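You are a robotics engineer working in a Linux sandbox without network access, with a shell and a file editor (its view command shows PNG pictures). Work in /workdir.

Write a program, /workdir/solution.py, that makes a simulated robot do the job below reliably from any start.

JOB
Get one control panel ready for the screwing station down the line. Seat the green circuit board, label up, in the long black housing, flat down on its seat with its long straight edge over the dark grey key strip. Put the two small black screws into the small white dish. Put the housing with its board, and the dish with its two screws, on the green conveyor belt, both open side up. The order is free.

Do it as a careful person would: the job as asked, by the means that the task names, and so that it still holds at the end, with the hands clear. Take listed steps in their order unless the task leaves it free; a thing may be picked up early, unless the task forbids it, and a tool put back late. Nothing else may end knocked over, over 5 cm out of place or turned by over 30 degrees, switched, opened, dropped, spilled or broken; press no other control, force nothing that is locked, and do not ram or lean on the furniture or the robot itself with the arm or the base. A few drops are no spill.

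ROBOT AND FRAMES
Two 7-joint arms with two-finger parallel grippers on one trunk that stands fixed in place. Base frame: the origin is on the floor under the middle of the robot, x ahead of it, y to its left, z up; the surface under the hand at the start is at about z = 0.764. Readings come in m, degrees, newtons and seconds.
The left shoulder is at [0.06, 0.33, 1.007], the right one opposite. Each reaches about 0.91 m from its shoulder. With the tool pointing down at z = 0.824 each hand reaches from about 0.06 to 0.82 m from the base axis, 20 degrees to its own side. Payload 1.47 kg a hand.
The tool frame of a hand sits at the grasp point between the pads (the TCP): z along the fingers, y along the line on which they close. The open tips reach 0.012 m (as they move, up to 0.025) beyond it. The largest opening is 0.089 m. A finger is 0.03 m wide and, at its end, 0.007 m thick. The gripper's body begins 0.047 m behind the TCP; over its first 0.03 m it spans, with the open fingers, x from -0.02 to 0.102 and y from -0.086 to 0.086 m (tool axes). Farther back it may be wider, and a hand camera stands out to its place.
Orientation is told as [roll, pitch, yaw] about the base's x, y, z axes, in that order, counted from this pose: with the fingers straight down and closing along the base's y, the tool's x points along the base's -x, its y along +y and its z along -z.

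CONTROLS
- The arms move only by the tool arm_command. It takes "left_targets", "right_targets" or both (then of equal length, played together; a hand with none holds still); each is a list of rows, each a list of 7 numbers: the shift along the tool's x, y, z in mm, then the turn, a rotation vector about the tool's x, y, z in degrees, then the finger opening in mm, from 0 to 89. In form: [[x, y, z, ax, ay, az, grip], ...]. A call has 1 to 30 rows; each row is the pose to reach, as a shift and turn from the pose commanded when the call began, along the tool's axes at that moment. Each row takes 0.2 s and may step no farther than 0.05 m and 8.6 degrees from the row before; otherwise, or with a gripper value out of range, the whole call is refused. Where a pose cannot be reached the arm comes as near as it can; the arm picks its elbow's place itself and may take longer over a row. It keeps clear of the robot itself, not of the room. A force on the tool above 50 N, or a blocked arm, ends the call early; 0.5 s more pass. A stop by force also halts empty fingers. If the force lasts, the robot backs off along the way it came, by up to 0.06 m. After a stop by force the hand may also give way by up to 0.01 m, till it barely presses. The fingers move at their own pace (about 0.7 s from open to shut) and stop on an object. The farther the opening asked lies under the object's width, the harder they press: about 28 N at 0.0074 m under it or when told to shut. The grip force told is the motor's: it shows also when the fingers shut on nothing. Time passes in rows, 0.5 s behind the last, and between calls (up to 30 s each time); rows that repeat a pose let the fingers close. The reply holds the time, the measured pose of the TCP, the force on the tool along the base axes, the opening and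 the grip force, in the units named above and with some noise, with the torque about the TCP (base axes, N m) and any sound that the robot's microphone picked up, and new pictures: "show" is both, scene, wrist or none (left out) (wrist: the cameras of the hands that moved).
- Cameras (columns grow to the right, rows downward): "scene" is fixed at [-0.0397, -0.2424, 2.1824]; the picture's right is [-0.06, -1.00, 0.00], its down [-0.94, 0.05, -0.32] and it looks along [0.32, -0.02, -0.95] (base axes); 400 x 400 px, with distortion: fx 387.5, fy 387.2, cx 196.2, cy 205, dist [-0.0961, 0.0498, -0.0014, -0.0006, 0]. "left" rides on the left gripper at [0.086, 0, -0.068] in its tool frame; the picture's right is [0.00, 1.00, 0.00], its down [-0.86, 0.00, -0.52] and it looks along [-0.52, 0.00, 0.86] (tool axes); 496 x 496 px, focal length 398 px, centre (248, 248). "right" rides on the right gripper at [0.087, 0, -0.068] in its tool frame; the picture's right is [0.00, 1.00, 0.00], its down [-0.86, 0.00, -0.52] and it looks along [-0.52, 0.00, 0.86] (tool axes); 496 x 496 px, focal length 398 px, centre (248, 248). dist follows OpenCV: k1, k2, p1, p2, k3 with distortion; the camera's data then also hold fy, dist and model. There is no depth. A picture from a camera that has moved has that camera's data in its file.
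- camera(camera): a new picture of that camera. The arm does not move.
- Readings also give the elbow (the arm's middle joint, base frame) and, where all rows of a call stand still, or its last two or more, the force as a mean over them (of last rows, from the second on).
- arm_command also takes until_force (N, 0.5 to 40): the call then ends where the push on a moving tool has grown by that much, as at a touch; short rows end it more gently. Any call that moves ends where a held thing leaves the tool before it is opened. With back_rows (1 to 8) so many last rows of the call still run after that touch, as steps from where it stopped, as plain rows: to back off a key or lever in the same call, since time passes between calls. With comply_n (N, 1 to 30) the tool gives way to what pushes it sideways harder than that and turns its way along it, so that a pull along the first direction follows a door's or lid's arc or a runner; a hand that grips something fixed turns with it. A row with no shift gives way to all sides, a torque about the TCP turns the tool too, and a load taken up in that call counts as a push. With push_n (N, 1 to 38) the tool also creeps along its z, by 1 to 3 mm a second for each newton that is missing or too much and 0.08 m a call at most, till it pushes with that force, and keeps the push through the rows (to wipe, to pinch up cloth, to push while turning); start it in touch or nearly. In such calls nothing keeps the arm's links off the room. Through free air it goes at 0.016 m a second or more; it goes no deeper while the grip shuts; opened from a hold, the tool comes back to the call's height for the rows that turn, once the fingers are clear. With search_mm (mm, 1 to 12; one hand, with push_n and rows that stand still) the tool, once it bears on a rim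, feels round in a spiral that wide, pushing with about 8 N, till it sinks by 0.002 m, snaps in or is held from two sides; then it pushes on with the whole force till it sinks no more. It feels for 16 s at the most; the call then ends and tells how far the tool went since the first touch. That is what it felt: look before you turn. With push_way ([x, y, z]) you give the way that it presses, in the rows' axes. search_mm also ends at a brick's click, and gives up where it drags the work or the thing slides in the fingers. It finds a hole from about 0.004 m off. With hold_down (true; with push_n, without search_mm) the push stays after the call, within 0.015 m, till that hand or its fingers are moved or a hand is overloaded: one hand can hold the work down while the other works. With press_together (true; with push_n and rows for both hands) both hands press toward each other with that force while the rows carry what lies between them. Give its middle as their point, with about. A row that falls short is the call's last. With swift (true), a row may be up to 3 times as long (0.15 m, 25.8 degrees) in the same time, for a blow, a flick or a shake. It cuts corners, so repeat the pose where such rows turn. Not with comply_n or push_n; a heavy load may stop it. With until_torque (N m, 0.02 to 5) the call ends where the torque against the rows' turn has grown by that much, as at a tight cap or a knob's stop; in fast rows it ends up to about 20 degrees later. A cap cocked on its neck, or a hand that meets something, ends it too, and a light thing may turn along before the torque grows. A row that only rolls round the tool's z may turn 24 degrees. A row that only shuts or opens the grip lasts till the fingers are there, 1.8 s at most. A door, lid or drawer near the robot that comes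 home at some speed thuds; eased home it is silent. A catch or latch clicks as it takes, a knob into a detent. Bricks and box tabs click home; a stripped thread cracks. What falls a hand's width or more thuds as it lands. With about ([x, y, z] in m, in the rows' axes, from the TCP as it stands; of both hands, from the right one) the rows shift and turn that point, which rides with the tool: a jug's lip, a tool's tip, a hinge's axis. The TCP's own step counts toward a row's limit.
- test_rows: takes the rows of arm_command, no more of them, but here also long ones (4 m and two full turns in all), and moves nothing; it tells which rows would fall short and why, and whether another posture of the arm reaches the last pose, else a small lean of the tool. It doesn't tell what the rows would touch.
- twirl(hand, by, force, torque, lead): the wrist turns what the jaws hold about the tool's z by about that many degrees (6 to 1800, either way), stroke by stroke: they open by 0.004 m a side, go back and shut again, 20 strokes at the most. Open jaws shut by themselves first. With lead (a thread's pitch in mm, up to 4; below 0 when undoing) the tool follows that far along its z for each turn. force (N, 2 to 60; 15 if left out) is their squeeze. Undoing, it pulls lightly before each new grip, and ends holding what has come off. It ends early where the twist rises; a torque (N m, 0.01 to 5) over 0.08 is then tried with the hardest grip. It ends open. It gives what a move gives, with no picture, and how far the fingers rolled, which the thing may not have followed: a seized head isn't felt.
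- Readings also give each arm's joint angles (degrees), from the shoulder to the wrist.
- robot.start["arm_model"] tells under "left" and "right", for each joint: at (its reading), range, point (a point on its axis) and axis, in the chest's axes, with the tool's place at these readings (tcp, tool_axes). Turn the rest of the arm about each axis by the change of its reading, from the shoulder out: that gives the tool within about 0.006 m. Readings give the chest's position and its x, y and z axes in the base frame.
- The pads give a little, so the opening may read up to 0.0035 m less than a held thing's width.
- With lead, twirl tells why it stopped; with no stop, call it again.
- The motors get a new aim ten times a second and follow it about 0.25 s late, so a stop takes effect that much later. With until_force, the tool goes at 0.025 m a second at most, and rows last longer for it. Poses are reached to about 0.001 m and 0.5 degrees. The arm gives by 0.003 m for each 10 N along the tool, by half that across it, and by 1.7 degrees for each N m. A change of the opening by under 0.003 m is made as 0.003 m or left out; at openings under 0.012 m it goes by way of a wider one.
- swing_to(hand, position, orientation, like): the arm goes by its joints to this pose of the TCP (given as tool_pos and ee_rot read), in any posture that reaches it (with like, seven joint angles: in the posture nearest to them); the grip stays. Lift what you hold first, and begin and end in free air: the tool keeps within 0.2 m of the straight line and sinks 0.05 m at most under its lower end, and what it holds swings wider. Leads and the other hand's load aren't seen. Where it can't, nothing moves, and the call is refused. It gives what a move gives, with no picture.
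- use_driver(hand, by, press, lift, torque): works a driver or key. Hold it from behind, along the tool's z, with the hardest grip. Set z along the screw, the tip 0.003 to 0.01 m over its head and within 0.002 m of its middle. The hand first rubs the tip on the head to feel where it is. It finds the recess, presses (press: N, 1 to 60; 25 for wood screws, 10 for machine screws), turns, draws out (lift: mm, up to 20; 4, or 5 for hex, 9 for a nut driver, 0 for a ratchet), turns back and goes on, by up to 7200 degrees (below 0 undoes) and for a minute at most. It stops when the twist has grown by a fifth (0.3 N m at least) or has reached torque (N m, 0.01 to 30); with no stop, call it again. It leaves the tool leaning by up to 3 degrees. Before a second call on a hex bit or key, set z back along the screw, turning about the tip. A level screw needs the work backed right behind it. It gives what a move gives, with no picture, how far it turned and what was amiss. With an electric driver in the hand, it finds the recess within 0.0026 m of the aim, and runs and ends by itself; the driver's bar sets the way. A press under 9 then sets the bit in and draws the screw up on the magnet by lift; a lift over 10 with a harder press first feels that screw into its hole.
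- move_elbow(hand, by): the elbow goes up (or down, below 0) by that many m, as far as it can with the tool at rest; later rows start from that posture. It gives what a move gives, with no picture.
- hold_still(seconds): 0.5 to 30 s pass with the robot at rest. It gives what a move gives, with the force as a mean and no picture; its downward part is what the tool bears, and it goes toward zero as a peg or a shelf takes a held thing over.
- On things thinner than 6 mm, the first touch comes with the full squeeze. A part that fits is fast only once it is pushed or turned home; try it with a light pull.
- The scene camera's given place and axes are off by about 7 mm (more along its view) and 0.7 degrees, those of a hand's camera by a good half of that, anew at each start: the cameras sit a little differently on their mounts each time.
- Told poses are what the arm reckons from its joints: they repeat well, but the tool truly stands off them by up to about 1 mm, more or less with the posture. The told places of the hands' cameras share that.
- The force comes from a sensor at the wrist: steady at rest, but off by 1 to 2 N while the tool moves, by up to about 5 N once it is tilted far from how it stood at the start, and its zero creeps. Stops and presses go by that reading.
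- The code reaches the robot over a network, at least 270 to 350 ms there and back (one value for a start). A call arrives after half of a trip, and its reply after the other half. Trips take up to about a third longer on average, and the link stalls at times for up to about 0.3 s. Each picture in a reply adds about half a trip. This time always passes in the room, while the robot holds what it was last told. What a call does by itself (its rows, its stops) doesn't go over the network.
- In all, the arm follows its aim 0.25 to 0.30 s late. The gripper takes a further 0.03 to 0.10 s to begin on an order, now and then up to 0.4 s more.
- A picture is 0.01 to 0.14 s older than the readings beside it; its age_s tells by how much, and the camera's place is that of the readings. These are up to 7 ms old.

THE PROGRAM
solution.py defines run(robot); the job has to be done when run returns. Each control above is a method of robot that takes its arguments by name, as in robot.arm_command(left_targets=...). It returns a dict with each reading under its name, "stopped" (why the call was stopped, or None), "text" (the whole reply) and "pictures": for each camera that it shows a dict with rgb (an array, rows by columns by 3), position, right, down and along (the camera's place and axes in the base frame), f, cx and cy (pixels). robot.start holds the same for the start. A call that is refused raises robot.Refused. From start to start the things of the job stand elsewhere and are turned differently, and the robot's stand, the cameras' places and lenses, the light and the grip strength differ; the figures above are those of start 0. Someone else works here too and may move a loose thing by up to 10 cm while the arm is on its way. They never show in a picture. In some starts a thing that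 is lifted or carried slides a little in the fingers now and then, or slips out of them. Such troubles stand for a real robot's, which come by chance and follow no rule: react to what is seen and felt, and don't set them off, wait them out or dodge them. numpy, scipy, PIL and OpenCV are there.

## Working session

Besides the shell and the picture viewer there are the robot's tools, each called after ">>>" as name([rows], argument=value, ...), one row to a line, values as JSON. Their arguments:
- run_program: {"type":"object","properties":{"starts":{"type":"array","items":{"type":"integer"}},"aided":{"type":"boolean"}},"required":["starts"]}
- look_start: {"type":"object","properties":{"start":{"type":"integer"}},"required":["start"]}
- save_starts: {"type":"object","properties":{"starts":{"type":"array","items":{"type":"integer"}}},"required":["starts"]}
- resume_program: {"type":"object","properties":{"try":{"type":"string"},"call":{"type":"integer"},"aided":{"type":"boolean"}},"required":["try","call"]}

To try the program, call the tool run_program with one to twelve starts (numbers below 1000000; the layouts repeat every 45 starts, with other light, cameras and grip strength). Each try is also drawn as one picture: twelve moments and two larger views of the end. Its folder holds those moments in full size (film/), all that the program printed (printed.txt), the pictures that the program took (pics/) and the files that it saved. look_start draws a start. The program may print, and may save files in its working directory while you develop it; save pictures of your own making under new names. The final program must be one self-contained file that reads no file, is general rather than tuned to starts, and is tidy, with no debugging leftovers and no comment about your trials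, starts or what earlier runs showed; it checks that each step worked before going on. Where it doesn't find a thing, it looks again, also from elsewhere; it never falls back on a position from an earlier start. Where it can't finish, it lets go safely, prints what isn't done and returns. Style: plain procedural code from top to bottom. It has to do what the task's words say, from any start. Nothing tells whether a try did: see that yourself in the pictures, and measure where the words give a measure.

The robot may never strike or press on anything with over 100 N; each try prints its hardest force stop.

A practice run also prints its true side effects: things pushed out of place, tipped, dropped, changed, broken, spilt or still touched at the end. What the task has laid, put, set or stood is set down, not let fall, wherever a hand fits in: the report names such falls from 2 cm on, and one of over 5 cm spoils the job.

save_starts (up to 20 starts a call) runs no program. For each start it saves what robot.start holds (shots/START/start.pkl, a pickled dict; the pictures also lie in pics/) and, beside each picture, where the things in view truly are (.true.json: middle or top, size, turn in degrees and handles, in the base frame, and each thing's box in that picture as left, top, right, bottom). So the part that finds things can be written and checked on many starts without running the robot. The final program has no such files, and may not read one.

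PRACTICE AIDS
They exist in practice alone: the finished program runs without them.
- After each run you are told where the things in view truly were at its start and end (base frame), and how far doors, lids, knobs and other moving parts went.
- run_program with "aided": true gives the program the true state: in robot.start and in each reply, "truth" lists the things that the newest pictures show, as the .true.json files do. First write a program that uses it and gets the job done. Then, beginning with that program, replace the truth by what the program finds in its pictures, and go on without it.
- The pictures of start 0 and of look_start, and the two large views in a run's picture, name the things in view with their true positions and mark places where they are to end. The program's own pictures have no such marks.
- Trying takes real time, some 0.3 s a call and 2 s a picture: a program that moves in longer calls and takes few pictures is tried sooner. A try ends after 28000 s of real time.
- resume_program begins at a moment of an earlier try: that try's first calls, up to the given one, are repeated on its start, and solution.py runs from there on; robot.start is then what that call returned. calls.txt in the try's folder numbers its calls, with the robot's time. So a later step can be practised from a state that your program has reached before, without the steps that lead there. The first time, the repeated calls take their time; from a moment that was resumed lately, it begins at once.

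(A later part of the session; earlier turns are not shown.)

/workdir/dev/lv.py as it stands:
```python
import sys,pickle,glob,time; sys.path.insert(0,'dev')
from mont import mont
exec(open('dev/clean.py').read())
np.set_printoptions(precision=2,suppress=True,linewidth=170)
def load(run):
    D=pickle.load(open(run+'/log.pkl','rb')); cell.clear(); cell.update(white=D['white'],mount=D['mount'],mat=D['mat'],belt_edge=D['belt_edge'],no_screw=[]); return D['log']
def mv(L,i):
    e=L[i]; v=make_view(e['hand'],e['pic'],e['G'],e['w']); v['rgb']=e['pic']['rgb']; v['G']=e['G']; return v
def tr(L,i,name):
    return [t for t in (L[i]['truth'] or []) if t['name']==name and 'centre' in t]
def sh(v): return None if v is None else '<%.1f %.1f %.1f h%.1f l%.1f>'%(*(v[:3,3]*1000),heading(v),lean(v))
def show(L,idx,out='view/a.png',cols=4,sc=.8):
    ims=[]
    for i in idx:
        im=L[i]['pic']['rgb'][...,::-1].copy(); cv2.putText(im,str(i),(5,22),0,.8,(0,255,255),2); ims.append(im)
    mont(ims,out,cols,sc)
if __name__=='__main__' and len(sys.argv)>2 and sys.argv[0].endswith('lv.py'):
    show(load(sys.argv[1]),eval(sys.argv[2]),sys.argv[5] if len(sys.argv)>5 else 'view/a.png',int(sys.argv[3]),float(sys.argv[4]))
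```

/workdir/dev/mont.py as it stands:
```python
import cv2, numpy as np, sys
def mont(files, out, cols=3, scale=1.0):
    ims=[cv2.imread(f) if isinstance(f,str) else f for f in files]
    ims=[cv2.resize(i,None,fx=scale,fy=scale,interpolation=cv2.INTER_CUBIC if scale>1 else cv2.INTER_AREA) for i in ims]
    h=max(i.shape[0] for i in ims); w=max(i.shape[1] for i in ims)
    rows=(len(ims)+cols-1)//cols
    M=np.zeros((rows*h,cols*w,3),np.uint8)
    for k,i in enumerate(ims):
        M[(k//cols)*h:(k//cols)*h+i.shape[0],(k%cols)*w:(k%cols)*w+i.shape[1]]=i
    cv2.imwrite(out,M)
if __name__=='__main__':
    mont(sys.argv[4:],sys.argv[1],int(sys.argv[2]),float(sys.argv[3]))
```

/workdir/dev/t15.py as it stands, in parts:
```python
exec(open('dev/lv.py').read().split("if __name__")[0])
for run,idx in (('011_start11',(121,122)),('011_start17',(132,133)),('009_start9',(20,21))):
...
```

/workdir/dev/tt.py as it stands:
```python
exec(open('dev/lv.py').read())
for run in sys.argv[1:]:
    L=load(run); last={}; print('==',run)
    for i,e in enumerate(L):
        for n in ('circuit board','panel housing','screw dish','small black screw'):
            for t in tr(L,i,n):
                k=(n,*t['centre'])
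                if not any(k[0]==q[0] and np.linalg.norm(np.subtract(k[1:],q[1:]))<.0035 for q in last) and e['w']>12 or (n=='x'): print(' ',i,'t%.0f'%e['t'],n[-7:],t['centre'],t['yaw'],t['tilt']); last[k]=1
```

>>> run_program(starts=[11,13,14,15,17,18], aided=true)

```text
start 11: the program ran to its end; ended at 568 s after 270 calls; force stops 0; side effects: none; picture: runs/012_start11/film.png
truly, at the start (base frame, m): circuit board middle [0.585, 0.116, 0.765], turned 3.0 degrees; board seat top [0.421, -0.248, 0.772], turned -90.0 degrees; screw dish top [0.572, -0.342, 0.762], turned -78.0 degrees; panel housing middle [0.419, -0.249, 0.775], turned -90.0 degrees; conveyor belt middle [0.285, -0.786, 0.728], turned -90.0 degrees; screw dish middle [0.572, -0.342, 0.769], turned -78.0 degrees; screwdriver bit middle [0.466, -0.478, 0.771], turned to -0.0 degrees (shut 0.0, open 360.0); screwdriver trigger middle [0.558, -0.48, 0.795], turned to -0.0 degrees (shut 0.0, open 9.0); torque ring middle [0.499, -0.478, 0.771], turned to -0.0 degrees (shut -90.0, open 90.0); silicone key strip middle [0.44, -0.249, 0.767], turned -90.0 degrees; electric screwdriver middle [0.593, -0.478, 0.771], turned -90.0 degrees; direction switch middle [0.665, -0.485, 0.791], slid to 0.005 (shut -0.005, open 0.005); broad dust brush middle [0.661, -0.04, 0.768], turned 92.0 degrees; silicone key strip middle [0.537, 0.267, 0.768], turned -2.0 degrees
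truly, at the end (base frame, m): circuit board middle [0.29, -0.706, 0.781], turned -90.0 degrees; board seat top [0.291, -0.707, 0.776], turned -90.0 degrees; panel housing middle [0.289, -0.708, 0.779], turned -90.0 degrees; conveyor belt middle [0.285, -0.786, 0.728], turned -90.0 degrees; screw dish middle [0.419, -0.636, 0.773], turned -90.0 degrees; screwdriver bit middle [0.466, -0.478, 0.771], turned to -0.0 degrees (shut 0.0, open 360.0); torque ring middle [0.499, -0.478, 0.771], turned to -0.0 degrees (shut -90.0, open 90.0); silicone key strip middle [0.31, -0.708, 0.771], turned -90.0 degrees; lot card middle [0.416, 0.3, 0.761], turned -90.0 degrees; screwdriver trigger middle [0.558, -0.48, 0.795], turned to -0.0 degrees (shut 0.0, open 9.0); silicone key strip middle [0.543, 0.333, 0.768], turned -3.0 degrees; silicone key strip middle [0.539, 0.311, 0.768], turned -3.0 degrees; electric screwdriver middle [0.593, -0.478, 0.771], turned -90.0 degrees; key strip tray middle [0.54, 0.3, 0.771], turned -92.0 degrees; silicone key strip middle [0.543, 0.289, 0.768], turned -1.0 degrees; silicone key strip middle [0.537, 0.267, 0.768], turned -2.0 degrees
truly, parts that move: screwdriver bit turns from 0 (shut) to 360 (open) degrees: -0 at the start, -0 to -0 on the way, -0 at the end; screwdriver trigger turns from 0 (shut) to 9 (open) degrees: -0 at the start, -0 to -0 on the way, -0 at the end; torque ring turns from -90 (shut) to 90 (open) degrees: -0 at the start, -0 to -0 on the way, -0 at the end; direction switch slides from -5 (shut) to 5 (open) mm: 5 at the start, 5 to 5 on the way, 5 at the end; tester power switch turns from -12 (shut) to 12 (open) degrees: -12 at the start, -12 to -12 on the way, -12 at the end; test button slides from 0 (shut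) to 4 (open) mm: -0 at the start, -0 to -0 on the way, -0 at the end; tester lid turns from 0 (shut) to 100 (open) degrees: -0 at the start, -0 to -0 on the way, -0 at the end; screwdriver speed dial turns from -45 (shut) to 45 (open) degrees: 45 at the start, 45 to 45 on the way, 45 at the end
PLAN [('board', 1, 0.93), ('housing', 2, 0.5), ('dish', 1, 0.5), ('dish', 2, 0.65)]
Setback: chaos
Setback: chaos
Setback: chaos
Setback: chaos
The panel and its screws are on the belt.
t 567.4 pics 74

start 13: the program ran to its end; ended at 552 s after 267 calls; force stops 0; side effects: none; picture: runs/012_start13/film.png
truly, at the start (base frame, m): circuit board middle [0.473, 0.066, 0.765], turned -115.0 degrees; board seat top [0.371, -0.248, 0.772], turned -90.0 degrees; screw dish top [0.471, -0.214, 0.762], turned 41.0 degrees; panel housing middle [0.369, -0.249, 0.775], turned -90.0 degrees; conveyor belt middle [0.235, -0.786, 0.728], turned -90.0 degrees; screw dish middle [0.471, -0.214, 0.769], turned 41.0 degrees; screwdriver trigger middle [0.508, -0.48, 0.795], turned to -0.0 degrees (shut 0.0, open 9.0); screwdriver bit middle [0.416, -0.478, 0.771], turned to -0.0 degrees (shut 0.0, open 360.0); torque ring middle [0.449, -0.478, 0.771], turned to -0.0 degrees (shut -90.0, open 90.0); electric screwdriver middle [0.543, -0.478, 0.771], turned -90.0 degrees; silicone key strip middle [0.39, -0.249, 0.767], turned -90.0 degrees; direction switch middle [0.615, -0.484, 0.791], slid to 0.005 (shut -0.005, open 0.005); broad dust brush middle [0.611, -0.04, 0.768], turned 92.0 degrees
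truly, at the end (base frame, m): circuit board middle [0.235, -0.703, 0.781], turned -90.0 degrees; board seat top [0.235, -0.703, 0.776], turned -90.0 degrees; small black screw middle [0.362, -0.625, 0.77], turned 176.0 degrees; screw dish top [0.363, -0.633, 0.766], turned 90.0 degrees; small black screw middle [0.378, -0.668, 0.77], turned 40.0 degrees; panel housing middle [0.234, -0.704, 0.779], turned -90.0 degrees; conveyor belt middle [0.235, -0.786, 0.728], turned -90.0 degrees; screw dish middle [0.363, -0.633, 0.773], turned 90.0 degrees; screwdriver bit middle [0.416, -0.478, 0.771], turned to 0.0 degrees (shut 0.0, open 360.0); torque ring middle [0.449, -0.478, 0.771], turned to -0.0 degrees (shut -90.0, open 90.0); screwdriver trigger middle [0.508, -0.48, 0.795], turned to -0.0 degrees (shut 0.0, open 9.0); lot card middle [0.366, 0.3, 0.761], turned -90.0 degrees; silicone key strip middle [0.255, -0.704, 0.771], turned -91.0 degrees; silicone key strip middle [0.493, 0.333, 0.768], turned -3.0 degrees; silicone key strip middle [0.489, 0.311, 0.768], turned -3.0 degrees; electric screwdriver middle [0.543, -0.478, 0.771], turned -90.0 degrees
truly, parts that move: screwdriver trigger turns from 0 (shut) to 9 (open) degrees: -0 at the start, -0 to -0 on the way, -0 at the end; screwdriver bit turns from 0 (shut) to 360 (open) degrees: -0 at the start, -0 to -0 on the way, 0 at the end; torque ring turns from -90 (shut) to 90 (open) degrees: -0 at the start, -0 to -0 on the way, -0 at the end; direction switch slides from -5 (shut) to 5 (open) mm: 5 at the start, 5 to 5 on the way, 5 at the end; tester power switch turns from -12 (shut) to 12 (open) degrees: -12 at the start, -12 to -12 on the way, -12 at the end; test button slides from 0 (shut) to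 4 (open) mm: -0 at the start, -0 to -0 on the way, -0 at the end; tester lid turns from 0 (shut) to 100 (open) degrees: -0 at the start, -0 to -0 on the way, -0 at the end; counter reset button slides from 0 (shut) to 4 (open) mm: -0 at the start, -0 to -0 on the way, -0 at the end
PLAN [('board', 1, 0.85), ('housing', 1, 0.85), ('screw', 1, 0.9), ('dish', 2, 0.75)]
Setback: the fingers did not get hold of the board
Setback: chaos
Setback: chaos
Setback: chaos
Setback: chaos
The panel and its screws are on the belt.
t 551.8 pics 75

start 14: the program ran to its end; ended at 744 s after 360 calls; force stops 0; side effects: none; picture: runs/012_start14/film.png
truly, at the start (base frame, m): circuit board middle [0.477, -0.01, 0.765], turned -166.0 degrees; board seat top [0.371, -0.248, 0.772], turned -90.0 degrees; small black screw middle [0.481, -0.268, 0.762], turned -16.0 degrees; screw dish top [0.603, -0.262, 0.762], turned 125.0 degrees; small black screw middle [0.345, 0.088, 0.762], turned 36.0 degrees; panel housing middle [0.369, -0.249, 0.775], turned -90.0 degrees; conveyor belt middle [0.235, -0.786, 0.728], turned -90.0 degrees; screw dish middle [0.603, -0.262, 0.769], turned 125.0 degrees; screwdriver trigger middle [0.508, -0.48, 0.795], turned to -0.0 degrees (shut 0.0, open 9.0); torque ring middle [0.449, -0.478, 0.771], turned to -0.0 degrees (shut -90.0, open 90.0); screwdriver bit middle [0.416, -0.478, 0.771], turned to -0.0 degrees (shut 0.0, open 360.0); electric screwdriver middle [0.543, -0.478, 0.771], turned -90.0 degrees; direction switch middle [0.615, -0.485, 0.791], slid to 0.005 (shut -0.005, open 0.005); silicone key strip middle [0.39, -0.249, 0.767], turned -90.0 degrees; broad dust brush middle [0.611, -0.04, 0.768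], turned 92.0 degrees; silicone key strip middle [0.487, 0.267, 0.768], turned -2.0 degrees
truly, at the end (base frame, m): circuit board middle [0.241, -0.704, 0.781], turned -90.0 degrees; board seat top [0.242, -0.704, 0.776], turned -90.0 degrees; small black screw middle [0.367, -0.612, 0.77], turned 173.0 degrees; screw dish top [0.369, -0.63, 0.766], turned 89.0 degrees; small black screw middle [0.369, -0.644, 0.77], turned -23.0 degrees; panel housing middle [0.24, -0.705, 0.779], turned -90.0 degrees; conveyor belt middle [0.235, -0.786, 0.728], turned -90.0 degrees; screw dish middle [0.369, -0.63, 0.773], turned 89.0 degrees; screwdriver bit middle [0.416, -0.478, 0.771], turned to -0.0 degrees (shut 0.0, open 360.0); torque ring middle [0.449, -0.478, 0.771], turned to -0.0 degrees (shut -90.0, open 90.0); screwdriver trigger middle [0.508, -0.48, 0.795], turned to -0.0 degrees (shut 0.0, open 9.0); lot card middle [0.366, 0.3, 0.761], turned -90.0 degrees; silicone key strip middle [0.261, -0.705, 0.771], turned -90.0 degrees; silicone key strip middle [0.493, 0.333, 0.768], turned -3.0 degrees; silicone key strip middle [0.489, 0.311, 0.768], turned -3.0 degrees; electric screwdriver middle [0.543, -0.478, 0.771], turned -90.0 degrees
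truly, parts that move: screwdriver trigger turns from 0 (shut) to 9 (open) degrees: -0 at the start, -0 to -0 on the way, -0 at the end; torque ring turns from -90 (shut) to 90 (open) degrees: -0 at the start, -0 to -0 on the way, -0 at the end; screwdriver bit turns from 0 (shut) to 360 (open) degrees: -0 at the start, -0 to -0 on the way, -0 at the end; direction switch slides from -5 (shut) to 5 (open) mm: 5 at the start, 5 to 5 on the way, 5 at the end; tester power switch turns from -12 (shut) to 12 (open) degrees: -12 at the start, -12 to -12 on the way, -12 at the end; test button slides from 0 (shut) to 4 (open) mm: -0 at the start, -0 to -0 on the way, -0 at the end; counter reset button slides from 0 (shut) to 4 (open) mm: -0 at the start, -0 to -0 on the way, -0 at the end; screwdriver speed dial turns from -45 (shut) to 45 (open) degrees: 45 at the start, 45 to 45 on the way, 45 at the end
PLAN [('board', 1, 0.85), ('housing', 1, 0.85), ('screw', 1, 0.9), ('dish', 2, 0.75)]
Setback: chaos
Setback: chaos
Setback: chaos
Setback: a screw is not where it was
Setback: a screw is not where it was
Setback: a screw is not where it was
Setback: a screw is not where it was
Setback: chaos
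The panel and its screws are on the belt.
t 744.3 pics 110

start 15: the program ran to its end; ended at 1045 s after 483 calls; force stops 0; side effects: none; picture: runs/012_start15/film.png
truly, at the start (base frame, m): circuit board middle [0.54, -0.039, 0.765], turned -177.0 degrees; board seat top [0.421, -0.248, 0.772], turned -90.0 degrees; screw dish top [0.617, -0.282, 0.762], turned -2.0 degrees; small black screw middle [0.539, -0.145, 0.762], turned -161.0 degrees; panel housing middle [0.419, -0.249, 0.775], turned -90.0 degrees; conveyor belt middle [0.285, -0.786, 0.728], turned -90.0 degrees; screw dish middle [0.617, -0.282, 0.769], turned -2.0 degrees; silicone key strip middle [0.44, -0.249, 0.767], turned -90.0 degrees; broad dust brush middle [0.661, -0.04, 0.768], turned 92.0 degrees; screwdriver bit middle [0.466, -0.478, 0.771], turned to -0.0 degrees (shut 0.0, open 360.0); torque ring middle [0.499, -0.478, 0.771], turned to -0.0 degrees (shut -90.0, open 90.0); screwdriver trigger middle [0.558, -0.48, 0.795], turned to -0.0 degrees (shut 0.0, open 9.0); silicone key strip middle [0.537, 0.267, 0.768], turned -2.0 degrees; electric screwdriver middle [0.593, -0.478, 0.771], turned -90.0 degrees; screwdriver cord middle [0.774, -0.194, 0.757]; silicone key strip middle [0.543, 0.289, 0.768], turned -1.0 degrees
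truly, at the end (base frame, m): circuit board middle [0.298, -0.716, 0.781], turned -89.0 degrees; board seat top [0.299, -0.715, 0.776], turned -90.0 degrees; small black screw middle [0.402, -0.436, 0.768], turned 157.0 degrees; screw dish top [0.425, -0.471, 0.774], turned -90.0 degrees; small black screw middle [0.401, -0.445, 0.77], turned -47.0 degrees; panel housing middle [0.297, -0.716, 0.779], turned -90.0 degrees; conveyor belt middle [0.285, -0.786, 0.728], turned -90.0 degrees; screw dish middle [0.425, -0.469, 0.78], turned -90.0 degrees; screwdriver bit middle [0.466, -0.478, 0.771], turned to 3.1 degrees (shut 0.0, open 360.0); torque ring middle [0.499, -0.478, 0.771], turned to -0.0 degrees (shut -90.0, open 90.0); lot card middle [0.416, 0.3, 0.761], turned -90.0 degrees; silicone key strip middle [0.317, -0.716, 0.771], turned -90.0 degrees; screwdriver trigger middle [0.558, -0.48, 0.795], turned to -0.0 degrees (shut 0.0, open 9.0); silicone key strip middle [0.543, 0.333, 0.768], turned -3.0 degrees; silicone key strip middle [0.539, 0.311, 0.768], turned -3.0 degrees; electric screwdriver middle [0.593, -0.478, 0.771], turned -90.0 degrees
truly, parts that move: screwdriver bit turns from 0 (shut) to 360 (open) degrees: -0 at the start, -0 to 3.1 on the way, 3.1 at the end; torque ring turns from -90 (shut) to 90 (open) degrees: -0 at the start, -0 to -0 on the way, -0 at the end; screwdriver trigger turns from 0 (shut) to 9 (open) degrees: -0 at the start, -0 to -0 on the way, -0 at the end; direction switch slides from -5 (shut) to 5 (open) mm: 5 at the start, 5 to 5 on the way, 5 at the end; tester power switch turns from -12 (shut) to 12 (open) degrees: -12 at the start, -12 to -12 on the way, -12 at the end; tester lid turns from 0 (shut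) to 100 (open) degrees: -0 at the start, -0 to -0 on the way, -0 at the end; screwdriver speed dial turns from -45 (shut) to 45 (open) degrees: 45 at the start, 45 to 45 on the way, 45 at the end; supply power switch turns from -12 (shut) to 12 (open) degrees: 12 at the start, 12 to 12 on the way, 12 at the end
PLAN [('board', 1, 1.0), ('housing', 1, 0.6), ('dish', 2, 0.55)]
Setback: chaos
Setback: chaos
Setback: the right hand was stopped in row 6 (right hand): the held thing left the tool; the commanded pose is now the measured one
Setback: the fingers did not get hold of the screw
Setback: chaos
Setback: the dish does not show clearly
Setback: the dish is not in sight
Setback: the fingers did not get down beside the dish
Setback: the dish is not where it was
Setback: the dish is not where it was
Setback: the dish is not in sight
Setback: the dish is not where it was
Setback: the dish is not on the belt
Setback: the dish is not where it was
Setback: the dish is not where it was
Setback: the dish is not in sight
Not done: the two screws are not in the dish; the dish is not on the belt
t 1044.8 pics 166

start 17: the program ran to its end; ended at 531 s after 262 calls; force stops 0; side effects: none; picture: runs/012_start17/film.png
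truly, at the start (base frame, m): circuit board middle [0.537, -0.009, 0.765], turned 51.0 degrees; board seat top [0.471, -0.298, 0.772], turned -90.0 degrees; small black screw middle [0.433, -0.139, 0.762], turned 61.0 degrees; screw dish top [0.699, -0.373, 0.762], turned 76.0 degrees; panel housing middle [0.469, -0.299, 0.775], turned -90.0 degrees; conveyor belt middle [0.335, -0.836, 0.728], turned -90.0 degrees; screw dish middle [0.699, -0.373, 0.769], turned 76.0 degrees; screwdriver bit middle [0.516, -0.528, 0.771], turned to -0.0 degrees (shut 0.0, open 360.0); torque ring middle [0.549, -0.528, 0.771], turned to -0.0 degrees (shut -90.0, open 90.0); screwdriver trigger middle [0.608, -0.53, 0.795], turned to -0.0 degrees (shut 0.0, open 9.0); silicone key strip middle [0.49, -0.299, 0.767], turned -90.0 degrees; electric screwdriver middle [0.643, -0.528, 0.771], turned -90.0 degrees; direction switch middle [0.715, -0.535, 0.791], slid to 0.005 (shut -0.005, open 0.005); lot card middle [0.466, 0.25, 0.761], turned -90.0 degrees
truly, at the end (base frame, m): circuit board middle [0.343, -0.769, 0.781], turned -90.0 degrees; board seat top [0.344, -0.768, 0.776], turned -90.0 degrees; small black screw middle [0.47, -0.724, 0.77], turned 165.0 degrees; screw dish top [0.472, -0.699, 0.766], turned 91.0 degrees; panel housing middle [0.342, -0.769, 0.779], turned -90.0 degrees; conveyor belt middle [0.335, -0.836, 0.728], turned -90.0 degrees; screw dish middle [0.472, -0.699, 0.773], turned 91.0 degrees; screwdriver bit middle [0.516, -0.528, 0.771], turned to -0.0 degrees (shut 0.0, open 360.0); torque ring middle [0.549, -0.528, 0.771], turned to -0.0 degrees (shut -90.0, open 90.0); silicone key strip middle [0.363, -0.769, 0.771], turned -90.0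 degrees; screwdriver trigger middle [0.608, -0.53, 0.795], turned to -0.0 degrees (shut 0.0, open 9.0); lot card middle [0.466, 0.25, 0.761], turned -90.0 degrees; electric screwdriver middle [0.643, -0.528, 0.771], turned -90.0 degrees; silicone key strip middle [0.593, 0.283, 0.768], turned -3.0 degrees; silicone key strip middle [0.589, 0.261, 0.768], turned -3.0 degrees; key strip tray middle [0.59, 0.25, 0.771], turned -92.0 degrees
truly, parts that move: screwdriver bit turns from 0 (shut) to 360 (open) degrees: -0 at the start, -0 to -0 on the way, -0 at the end; torque ring turns from -90 (shut) to 90 (open) degrees: -0 at the start, -0 to -0 on the way, -0 at the end; screwdriver trigger turns from 0 (shut) to 9 (open) degrees: -0 at the start, -0 to -0 on the way, -0 at the end; direction switch slides from -5 (shut) to 5 (open) mm: 5 at the start, 5 to 5 on the way, 5 at the end; test button slides from 0 (shut) to 4 (open) mm: -0 at the start, -0 to -0 on the way, -0 at the end; tester power switch turns from -12 (shut) to 12 (open) degrees: -12 at the start, -12 to -12 on the way, -12 at the end; counter reset button slides from 0 (shut) to 4 (open) mm: -0 at the start, -0 to -0 on the way, -0 at the end; tester lid turns from 0 (shut) to 100 (open) degrees: -0 at the start, -0 to -0 on the way, -0 at the end
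PLAN [('board', 1, 0.93), ('housing', 2, 0.5), ('dish', 1, 0.5), ('dish', 2, 0.65)]
Setback: chaos
Setback: chaos
Setback: chaos
Setback: chaos
The panel and its screws are on the belt.
t 530.8 pics 71

start 18: the program ran to its end; ended at 982 s after 454 calls; force stops 0; side effects: none; picture: runs/012_start18/film.png
truly, at the start (base frame, m): circuit board middle [0.505, 0.073, 0.765], turned -170.0 degrees; board seat top [0.471, -0.248, 0.772], turned -90.0 degrees; screw dish top [0.606, -0.386, 0.762], turned 18.0 degrees; panel housing middle [0.469, -0.249, 0.775], turned -90.0 degrees; conveyor belt middle [0.335, -0.786, 0.728], turned -90.0 degrees; screw dish middle [0.606, -0.386, 0.769], turned 18.0 degrees; screwdriver bit middle [0.516, -0.478, 0.771], turned to -0.0 degrees (shut 0.0, open 360.0); torque ring middle [0.549, -0.478, 0.771], turned to -0.0 degrees (shut -90.0, open 90.0); screwdriver trigger middle [0.608, -0.48, 0.795], turned to -0.0 degrees (shut 0.0, open 9.0); electric screwdriver middle [0.643, -0.478, 0.771], turned -90.0 degrees; silicone key strip middle [0.49, -0.249, 0.767], turned -90.0 degrees; direction switch middle [0.715, -0.485, 0.791], slid to 0.005 (shut -0.005, open 0.005)
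truly, at the end (base frame, m): circuit board middle [0.342, -0.714, 0.781], turned -90.0 degrees; board seat top [0.343, -0.715, 0.776], turned -90.0 degrees; screw dish top [0.47, -0.644, 0.766], turned -90.0 degrees; panel housing middle [0.341, -0.716, 0.779], turned -90.0 degrees; conveyor belt middle [0.335, -0.786, 0.728], turned -90.0 degrees; screw dish middle [0.47, -0.644, 0.773], turned -90.0 degrees; silicone key strip middle [0.362, -0.716, 0.771], turned -90.0 degrees; screwdriver bit middle [0.516, -0.478, 0.771], turned to -0.0 degrees (shut 0.0, open 360.0); lot card middle [0.466, 0.3, 0.761], turned -90.0 degrees; torque ring middle [0.549, -0.478, 0.771], turned to -0.0 degrees (shut -90.0, open 90.0); screwdriver trigger middle [0.608, -0.48, 0.795], turned to -0.0 degrees (shut 0.0, open 9.0); silicone key strip middle [0.593, 0.333, 0.768], turned -3.0 degrees; silicone key strip middle [0.589, 0.311, 0.768], turned -3.0 degrees; key strip tray middle [0.59, 0.3, 0.771], turned -92.0 degrees; silicone key strip middle [0.593, 0.289, 0.768], turned -1.0 degrees; electric screwdriver middle [0.643, -0.478, 0.771], turned -90.0 degrees
truly, parts that move: screwdriver bit turns from 0 (shut) to 360 (open) degrees: -0 at the start, -0 to -0 on the way, -0 at the end; torque ring turns from -90 (shut) to 90 (open) degrees: -0 at the start, -0 to -0 on the way, -0 at the end; screwdriver trigger turns from 0 (shut) to 9 (open) degrees: -0 at the start, -0 to -0 on the way, -0 at the end; direction switch slides from -5 (shut) to 5 (open) mm: 5 at the start, 5 to 5 on the way, 5 at the end; tester power switch turns from -12 (shut) to 12 (open) degrees: -12 at the start, -12 to -12 on the way, -12 at the end; test button slides from 0 (shut) to 4 (open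) mm: -0 at the start, -0 to -0 on the way, -0 at the end; tester lid turns from 0 (shut) to 100 (open) degrees: -0 at the start, -0 to -0 on the way, -0 at the end; counter reset button slides from 0 (shut) to 4 (open) mm: -0 at the start, -0 to -0 on the way, -0 at the end
PLAN [('board', 1, 0.85), ('housing', 1, 0.85), ('screw', 1, 0.9), ('dish', 2, 0.75)]
Setback: chaos
Setback: chaos
Setback: chaos
Setback: it found no way there; nothing moved
Setback: it found no way there; nothing moved
Setback: it found no way there; nothing moved
Setback: it found no way there; nothing moved
Setback: chaos
Setback: it found no way there; nothing moved
Setback: it found no way there; nothing moved
Setback: it found no way there; nothing moved
Setback: it found no way there; nothing moved
Setback: it found no way there; nothing moved
Setback: the two screws are not in the dish
Setback: it found no way there; nothing moved
Setback: it found no way there; nothing moved
Not done: the two screws are not in the dish
t 981.7 pics 160
```

```bash
cd /workdir && grep -n -m1 -B7 "a screw is not where" runs/012_start14/trace.txt | cut -c1-150;  grep -n -m1 -B6 "Refused" runs/012_start18/trace.txt | cut -c1-150; python dev/tt.py runs/012_start18 runs/012_start14 | grep -E "screw|==" | cut -c1-100; grep -n -E "PIC|spot_dish|!! ship|lower" runs/012_start15/trace.txt | sed -n '/ 5[0-9][0-9]\.\| 6[0-9][0-9]\./p' | grep -v "1037\|h-6\|h8" | cut -c1-110 | head -40
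```

```text
276- 326.4    screws_in -> []
277- 329.8    PIC 47 right <535.7 -230.7 926.8 h11.6 l31.1> w88.8 [-23 -10  37 146  22  12 -17]
278- 329.8    spot_screws -> [[<574.7 -223.6 760.0 h116.4 l0.0> 30.2]]
279- 329.8 >> pick_screw {view} <574.7 -223.6 760.0 h116.4 l0.0> <603.3 -261.5 760.0 h34.5 l0.0>
280- 332.0    grip right 18 17.6 0.0
281- 337.3    PIC 48 right <573.7 -223.7 834.9 h-63.8 l0.1> w17.6 [ 11  20   1 114   0  46  76]
282- 337.3    spot_screws -> []
283: 337.3 !! pick_screw Setback('a screw is not where it was')
275- 327.9    spot_screws -> [[<571.8 -356.8 760.0 h-153.3 l0.0> 27]]
276- 327.9    screws_in -> []
277- 331.3    PIC 47 right <606.0 90.1 927.5 h37.4 l30.9> w88.7 [  9  31  33  99 -34  26  22]
278- 331.3    spot_screws -> [[<636.1 113.2 760.0 h96.7 l0.0> 31.5]]
279- 331.3 >> pick_screw {view} <636.1 113.2 760.0 h96.7 l0.0> <606.4 -383.8 760.0 h-72.0 l0.0>
280- 333.3    grip right 18 18.0 0.1
281: 333.3 !! pick_screw Refused('it found no way there; nothing moved')
== runs/012_start18
  0 t11 k screw [0.623, -0.05, 0.762] -166.0 79
  0 t11 k screw [0.636, 0.113, 0.762] 8.0 79
  41 t301 k screw [0.572, -0.358, 0.762] 113.0 79
== runs/012_start14
  0 t11 k screw [0.481, -0.268, 0.762] -16.0 80
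  0 t11 k screw [0.345, 0.088, 0.762] 36.0 79
  39 t293 k screw [0.574, -0.225, 0.762] 0.0 79
  60 t424 k screw [0.611, -0.272, 0.766] -142.0 79
  92 t623 k screw [0.366, -0.518, 0.779] 150.0 130
  103 t697 k screw [0.368, -0.55, 0.774] -38.0 72
  106 t726 k screw [0.367, -0.612, 0.77] 173.0 79
  106 t726 k screw [0.369, -0.644, 0.77] -23.0 80
397: 511.6    PIC 67 right <511.2 109.6 1036.8 h-0.1 l31.1> w88.7 [ 68  16 -20  96 -24  51  62]
400: 522.6    PIC 70 right <332.8 -679.4 1038.2 h-0.0 l30.2> w88.7 [-39 -20 -22 131  24  54 -72]
404: 528.4    PIC 71 right <282.0 -690.5 928.7 h-58.2 l27.6> w88.7 [-25 -25 -37 154 -35  22  25]
405: 531.9    PIC 72 right <288.2 -726.1 930.3 h-133.3 l11.0> w88.7 [-60  -2   4 126 -13  54  85]
406: 537.5    PIC 73 right <311.3 -712.1 931.0 h16.7 l10.9> w88.7 [-56  -1  -5 126  13  54 -86]
420: 537.5    spot_dish -> <422.9 -476.8 772.0 h0.0 l0.0>
428: 546.5    PIC 74 right <430.8 -480.1 943.9 h-22.0 l15.4> w88.7 [  5 -25 -26 147 -17  40  12]
429: 546.5    spot_dish -> None
440: 572.6    PIC 79 right <282.6 -690.7 928.7 h-58.3 l28.0> w88.7 [-25 -25 -37 154 -36  21  26]
441: 576.1    PIC 80 right <288.2 -726.3 931.1 h-133.4 l11.1> w88.7 [-62  -2   6 126 -13  54  86]
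442: 581.7    PIC 81 right <311.6 -712.4 930.7 h16.6 l11.0> w88.7 [-58  -2  -3 126  13  54 -85]
456: 581.7    spot_dish -> None
469: 602.1    PIC 84 right <490.0 -300.1 1038.1 h0.1 l29.4> w88.7 [  4 -30   1 144  -3  36   6]
470: 605.8    PIC 85 right <343.7 -650.1 1040.3 h0.1 l21.5> w88.7 [-50 -20  -6 130  18  59 -64]
474: 610.8    PIC 86 right <282.7 -690.5 928.5 h-58.4 l27.7> w88.7 [-25 -25 -37 154 -36  22  26]
475: 614.2    PIC 87 right <287.8 -726.1 930.4 h-133.3 l10.9> w88.7 [-62  -2   6 126 -13  54  85]
476: 619.9    PIC 88 right <311.3 -712.1 930.6 h16.6 l11.1> w88.7 [-58  -2  -3 126  13  54 -86]
490: 619.9    spot_dish -> <422.7 -472.4 764.0 h0.0 l0.0>
498: 628.5    PIC 89 right <431.2 -476.0 935.6 h-21.3 l15.0> w88.7 [  6 -24 -27 148 -17  40  13]
499: 628.5    spot_dish -> <420.7 -470.3 760.0 h-3.0 l0.0>
504: 631.1    PIC 90 right <430.8 -474.3 931.4 h-21.3 l14.5> w88.7 [  6 -23 -27 148 -17  39  13]
505: 631.1    spot_dish -> <419.7 -470.3 760.0 h-1.5 l0.0>
509: 637.8    PIC 91 right <419.5 -469.9 843.4 h-91.5 l0.1> w72.0 [-23  -4   1 144   0  40  70]
510: 637.8    spot_dish -> <424.9 -465.4 768.0 h3.0 l0.0>
513: 642.8    lower right <424.9 -465.4 783.5 h-91.5 l0.0> 0 -> 12
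514: 642.8 !! ship_dish Setback('the fingers did not get down beside the dish')
520: 663.7    PIC 95 right <362.9 -649.9 1038.1 h0.1 l29.9> w88.7 [-34 -22 -21 133  21  51 -65]
524: 668.6    PIC 96 right <281.9 -691.8 928.3 h-58.3 l27.9> w88.7 [-26 -24 -37 154 -35  21  25]
525: 672.1    PIC 97 right <288.2 -727.9 930.6 h-133.3 l10.9> w88.7 [-60  -1   5 126 -13  54  85]
526: 677.8    PIC 98 right <311.6 -713.5 930.5 h16.5 l11.1> w88.7 [-58  -1  -4 126  13  54 -85]
540: 677.8    spot_dish -> <424.4 -472.9 768.0 h1.5 l0.0>
548: 686.7    PIC 99 right <432.2 -475.9 939.9 h-21.3 l15.5> w88.7 [  5 -24 -26 148 -17  40  13]
549: 686.7    spot_dish -> <422.5 -467.8 760.0 h-1.5 l0.0>
553: 693.4    PIC 100 right <422.0 -467.8 843.5 h-91.9 l0.2> w72.0 [-23  -4   2 144   0  40  71]
554: 693.4    spot_dish -> None
555: 693.4 !! ship_dish Setback('the dish is not where it was')
```

```bash
cd /workdir && python - <<'E'
import sys; sys.argv=['x']
exec(open('dev/lv.py').read().split("if __name__")[0])
ims=[]
for s,idx in ((14,[47,48,92,103]),(15,[74,89,91,100])):
    L=load('runs/012_start%d'%s)
    for i in idx:
        im=L[i]['pic']['rgb'][...,::-1].copy(); cv2.putText(im,'%d:%d'%(s,i),(5,22),0,.8,(0,255,255),2); ims.append(im)
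mont(ims,'view/a.png',4,.8)
print(tr(L,91,'screw dish'))
E
cat > /tmp/am.py <<'E'
import pickle
s=pickle.load(open('/workdir/shots/0/start.pkl','rb'))
import pprint; pprint.pprint(s['arm_model']['right'],width=200,compact=True)
E
python /tmp/am.py; ls dev
```

```text
[{'name': 'screw dish', 'centre': [0.424, -0.471, 0.78], 'size': [0.085, 0.06, 0.018], 'yaw': -90.0, 'tilt': 13, 'foot_top_z': [0.76, 0.8]}]
{'at': [-67.78, -23.3, 32.25, 115.11, 12.28, 85.15, 141.23],
 'axis': [[0.0, 0.0, 1.0], [0.9257, 0.3782, 0.0], [-0.1496, 0.3661, 0.9185], [0.5976, 0.7735, -0.211], [0.7768, -0.6238, -0.0869], [0.6262, 0.7797, 0.0008], [-0.0013, 0.0021, -1.0]],
 'point': [[0.06, -0.33, 0.0], [0.06, -0.33, 0.0], [0.0162, -0.2227, 0.2691], [0.0575, -0.2499, 0.2867], [0.339, -0.4548, 0.3324], [0.339, -0.4548, 0.3324], [0.3981, -0.5022, 0.2352]],
 'range': [[-175.0, 175.0], [-116.0, 118.0], [-175.0, 175.0], [-3.0, 181.0], [-175.0, 175.0], [-95.0, 178.0], [-175.0, 175.0]],
 'slides': [False, False, False, False, False, False, False],
 'tcp': [0.3979, -0.5019, 0.0854],
 'tool_axes': [[-1.0, 0.0001, 0.0013], [0.0001, 1.0, 0.0021], [-0.0013, 0.0021, -1.0]]}
chaos.py
clean.py
dbg.py
e1.py
e2.py
e3.py
e4.py
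ed.py
fm.py
geo.py
lib0.py
lv.py
mont.py
showlog.py
showtag.py
t1.py
t10.py
t11.py
t12.py
t13.py
t14.py
t15.py
t2.py
t3.py
t4.py
t5.py
t6.py
t7.py
t8.py
t9.py
tab.py
tab2.py
tri1.pkl
tri1.py
tri2.pkl
tri2.py
tri3.py
tt.py
tv.py
```

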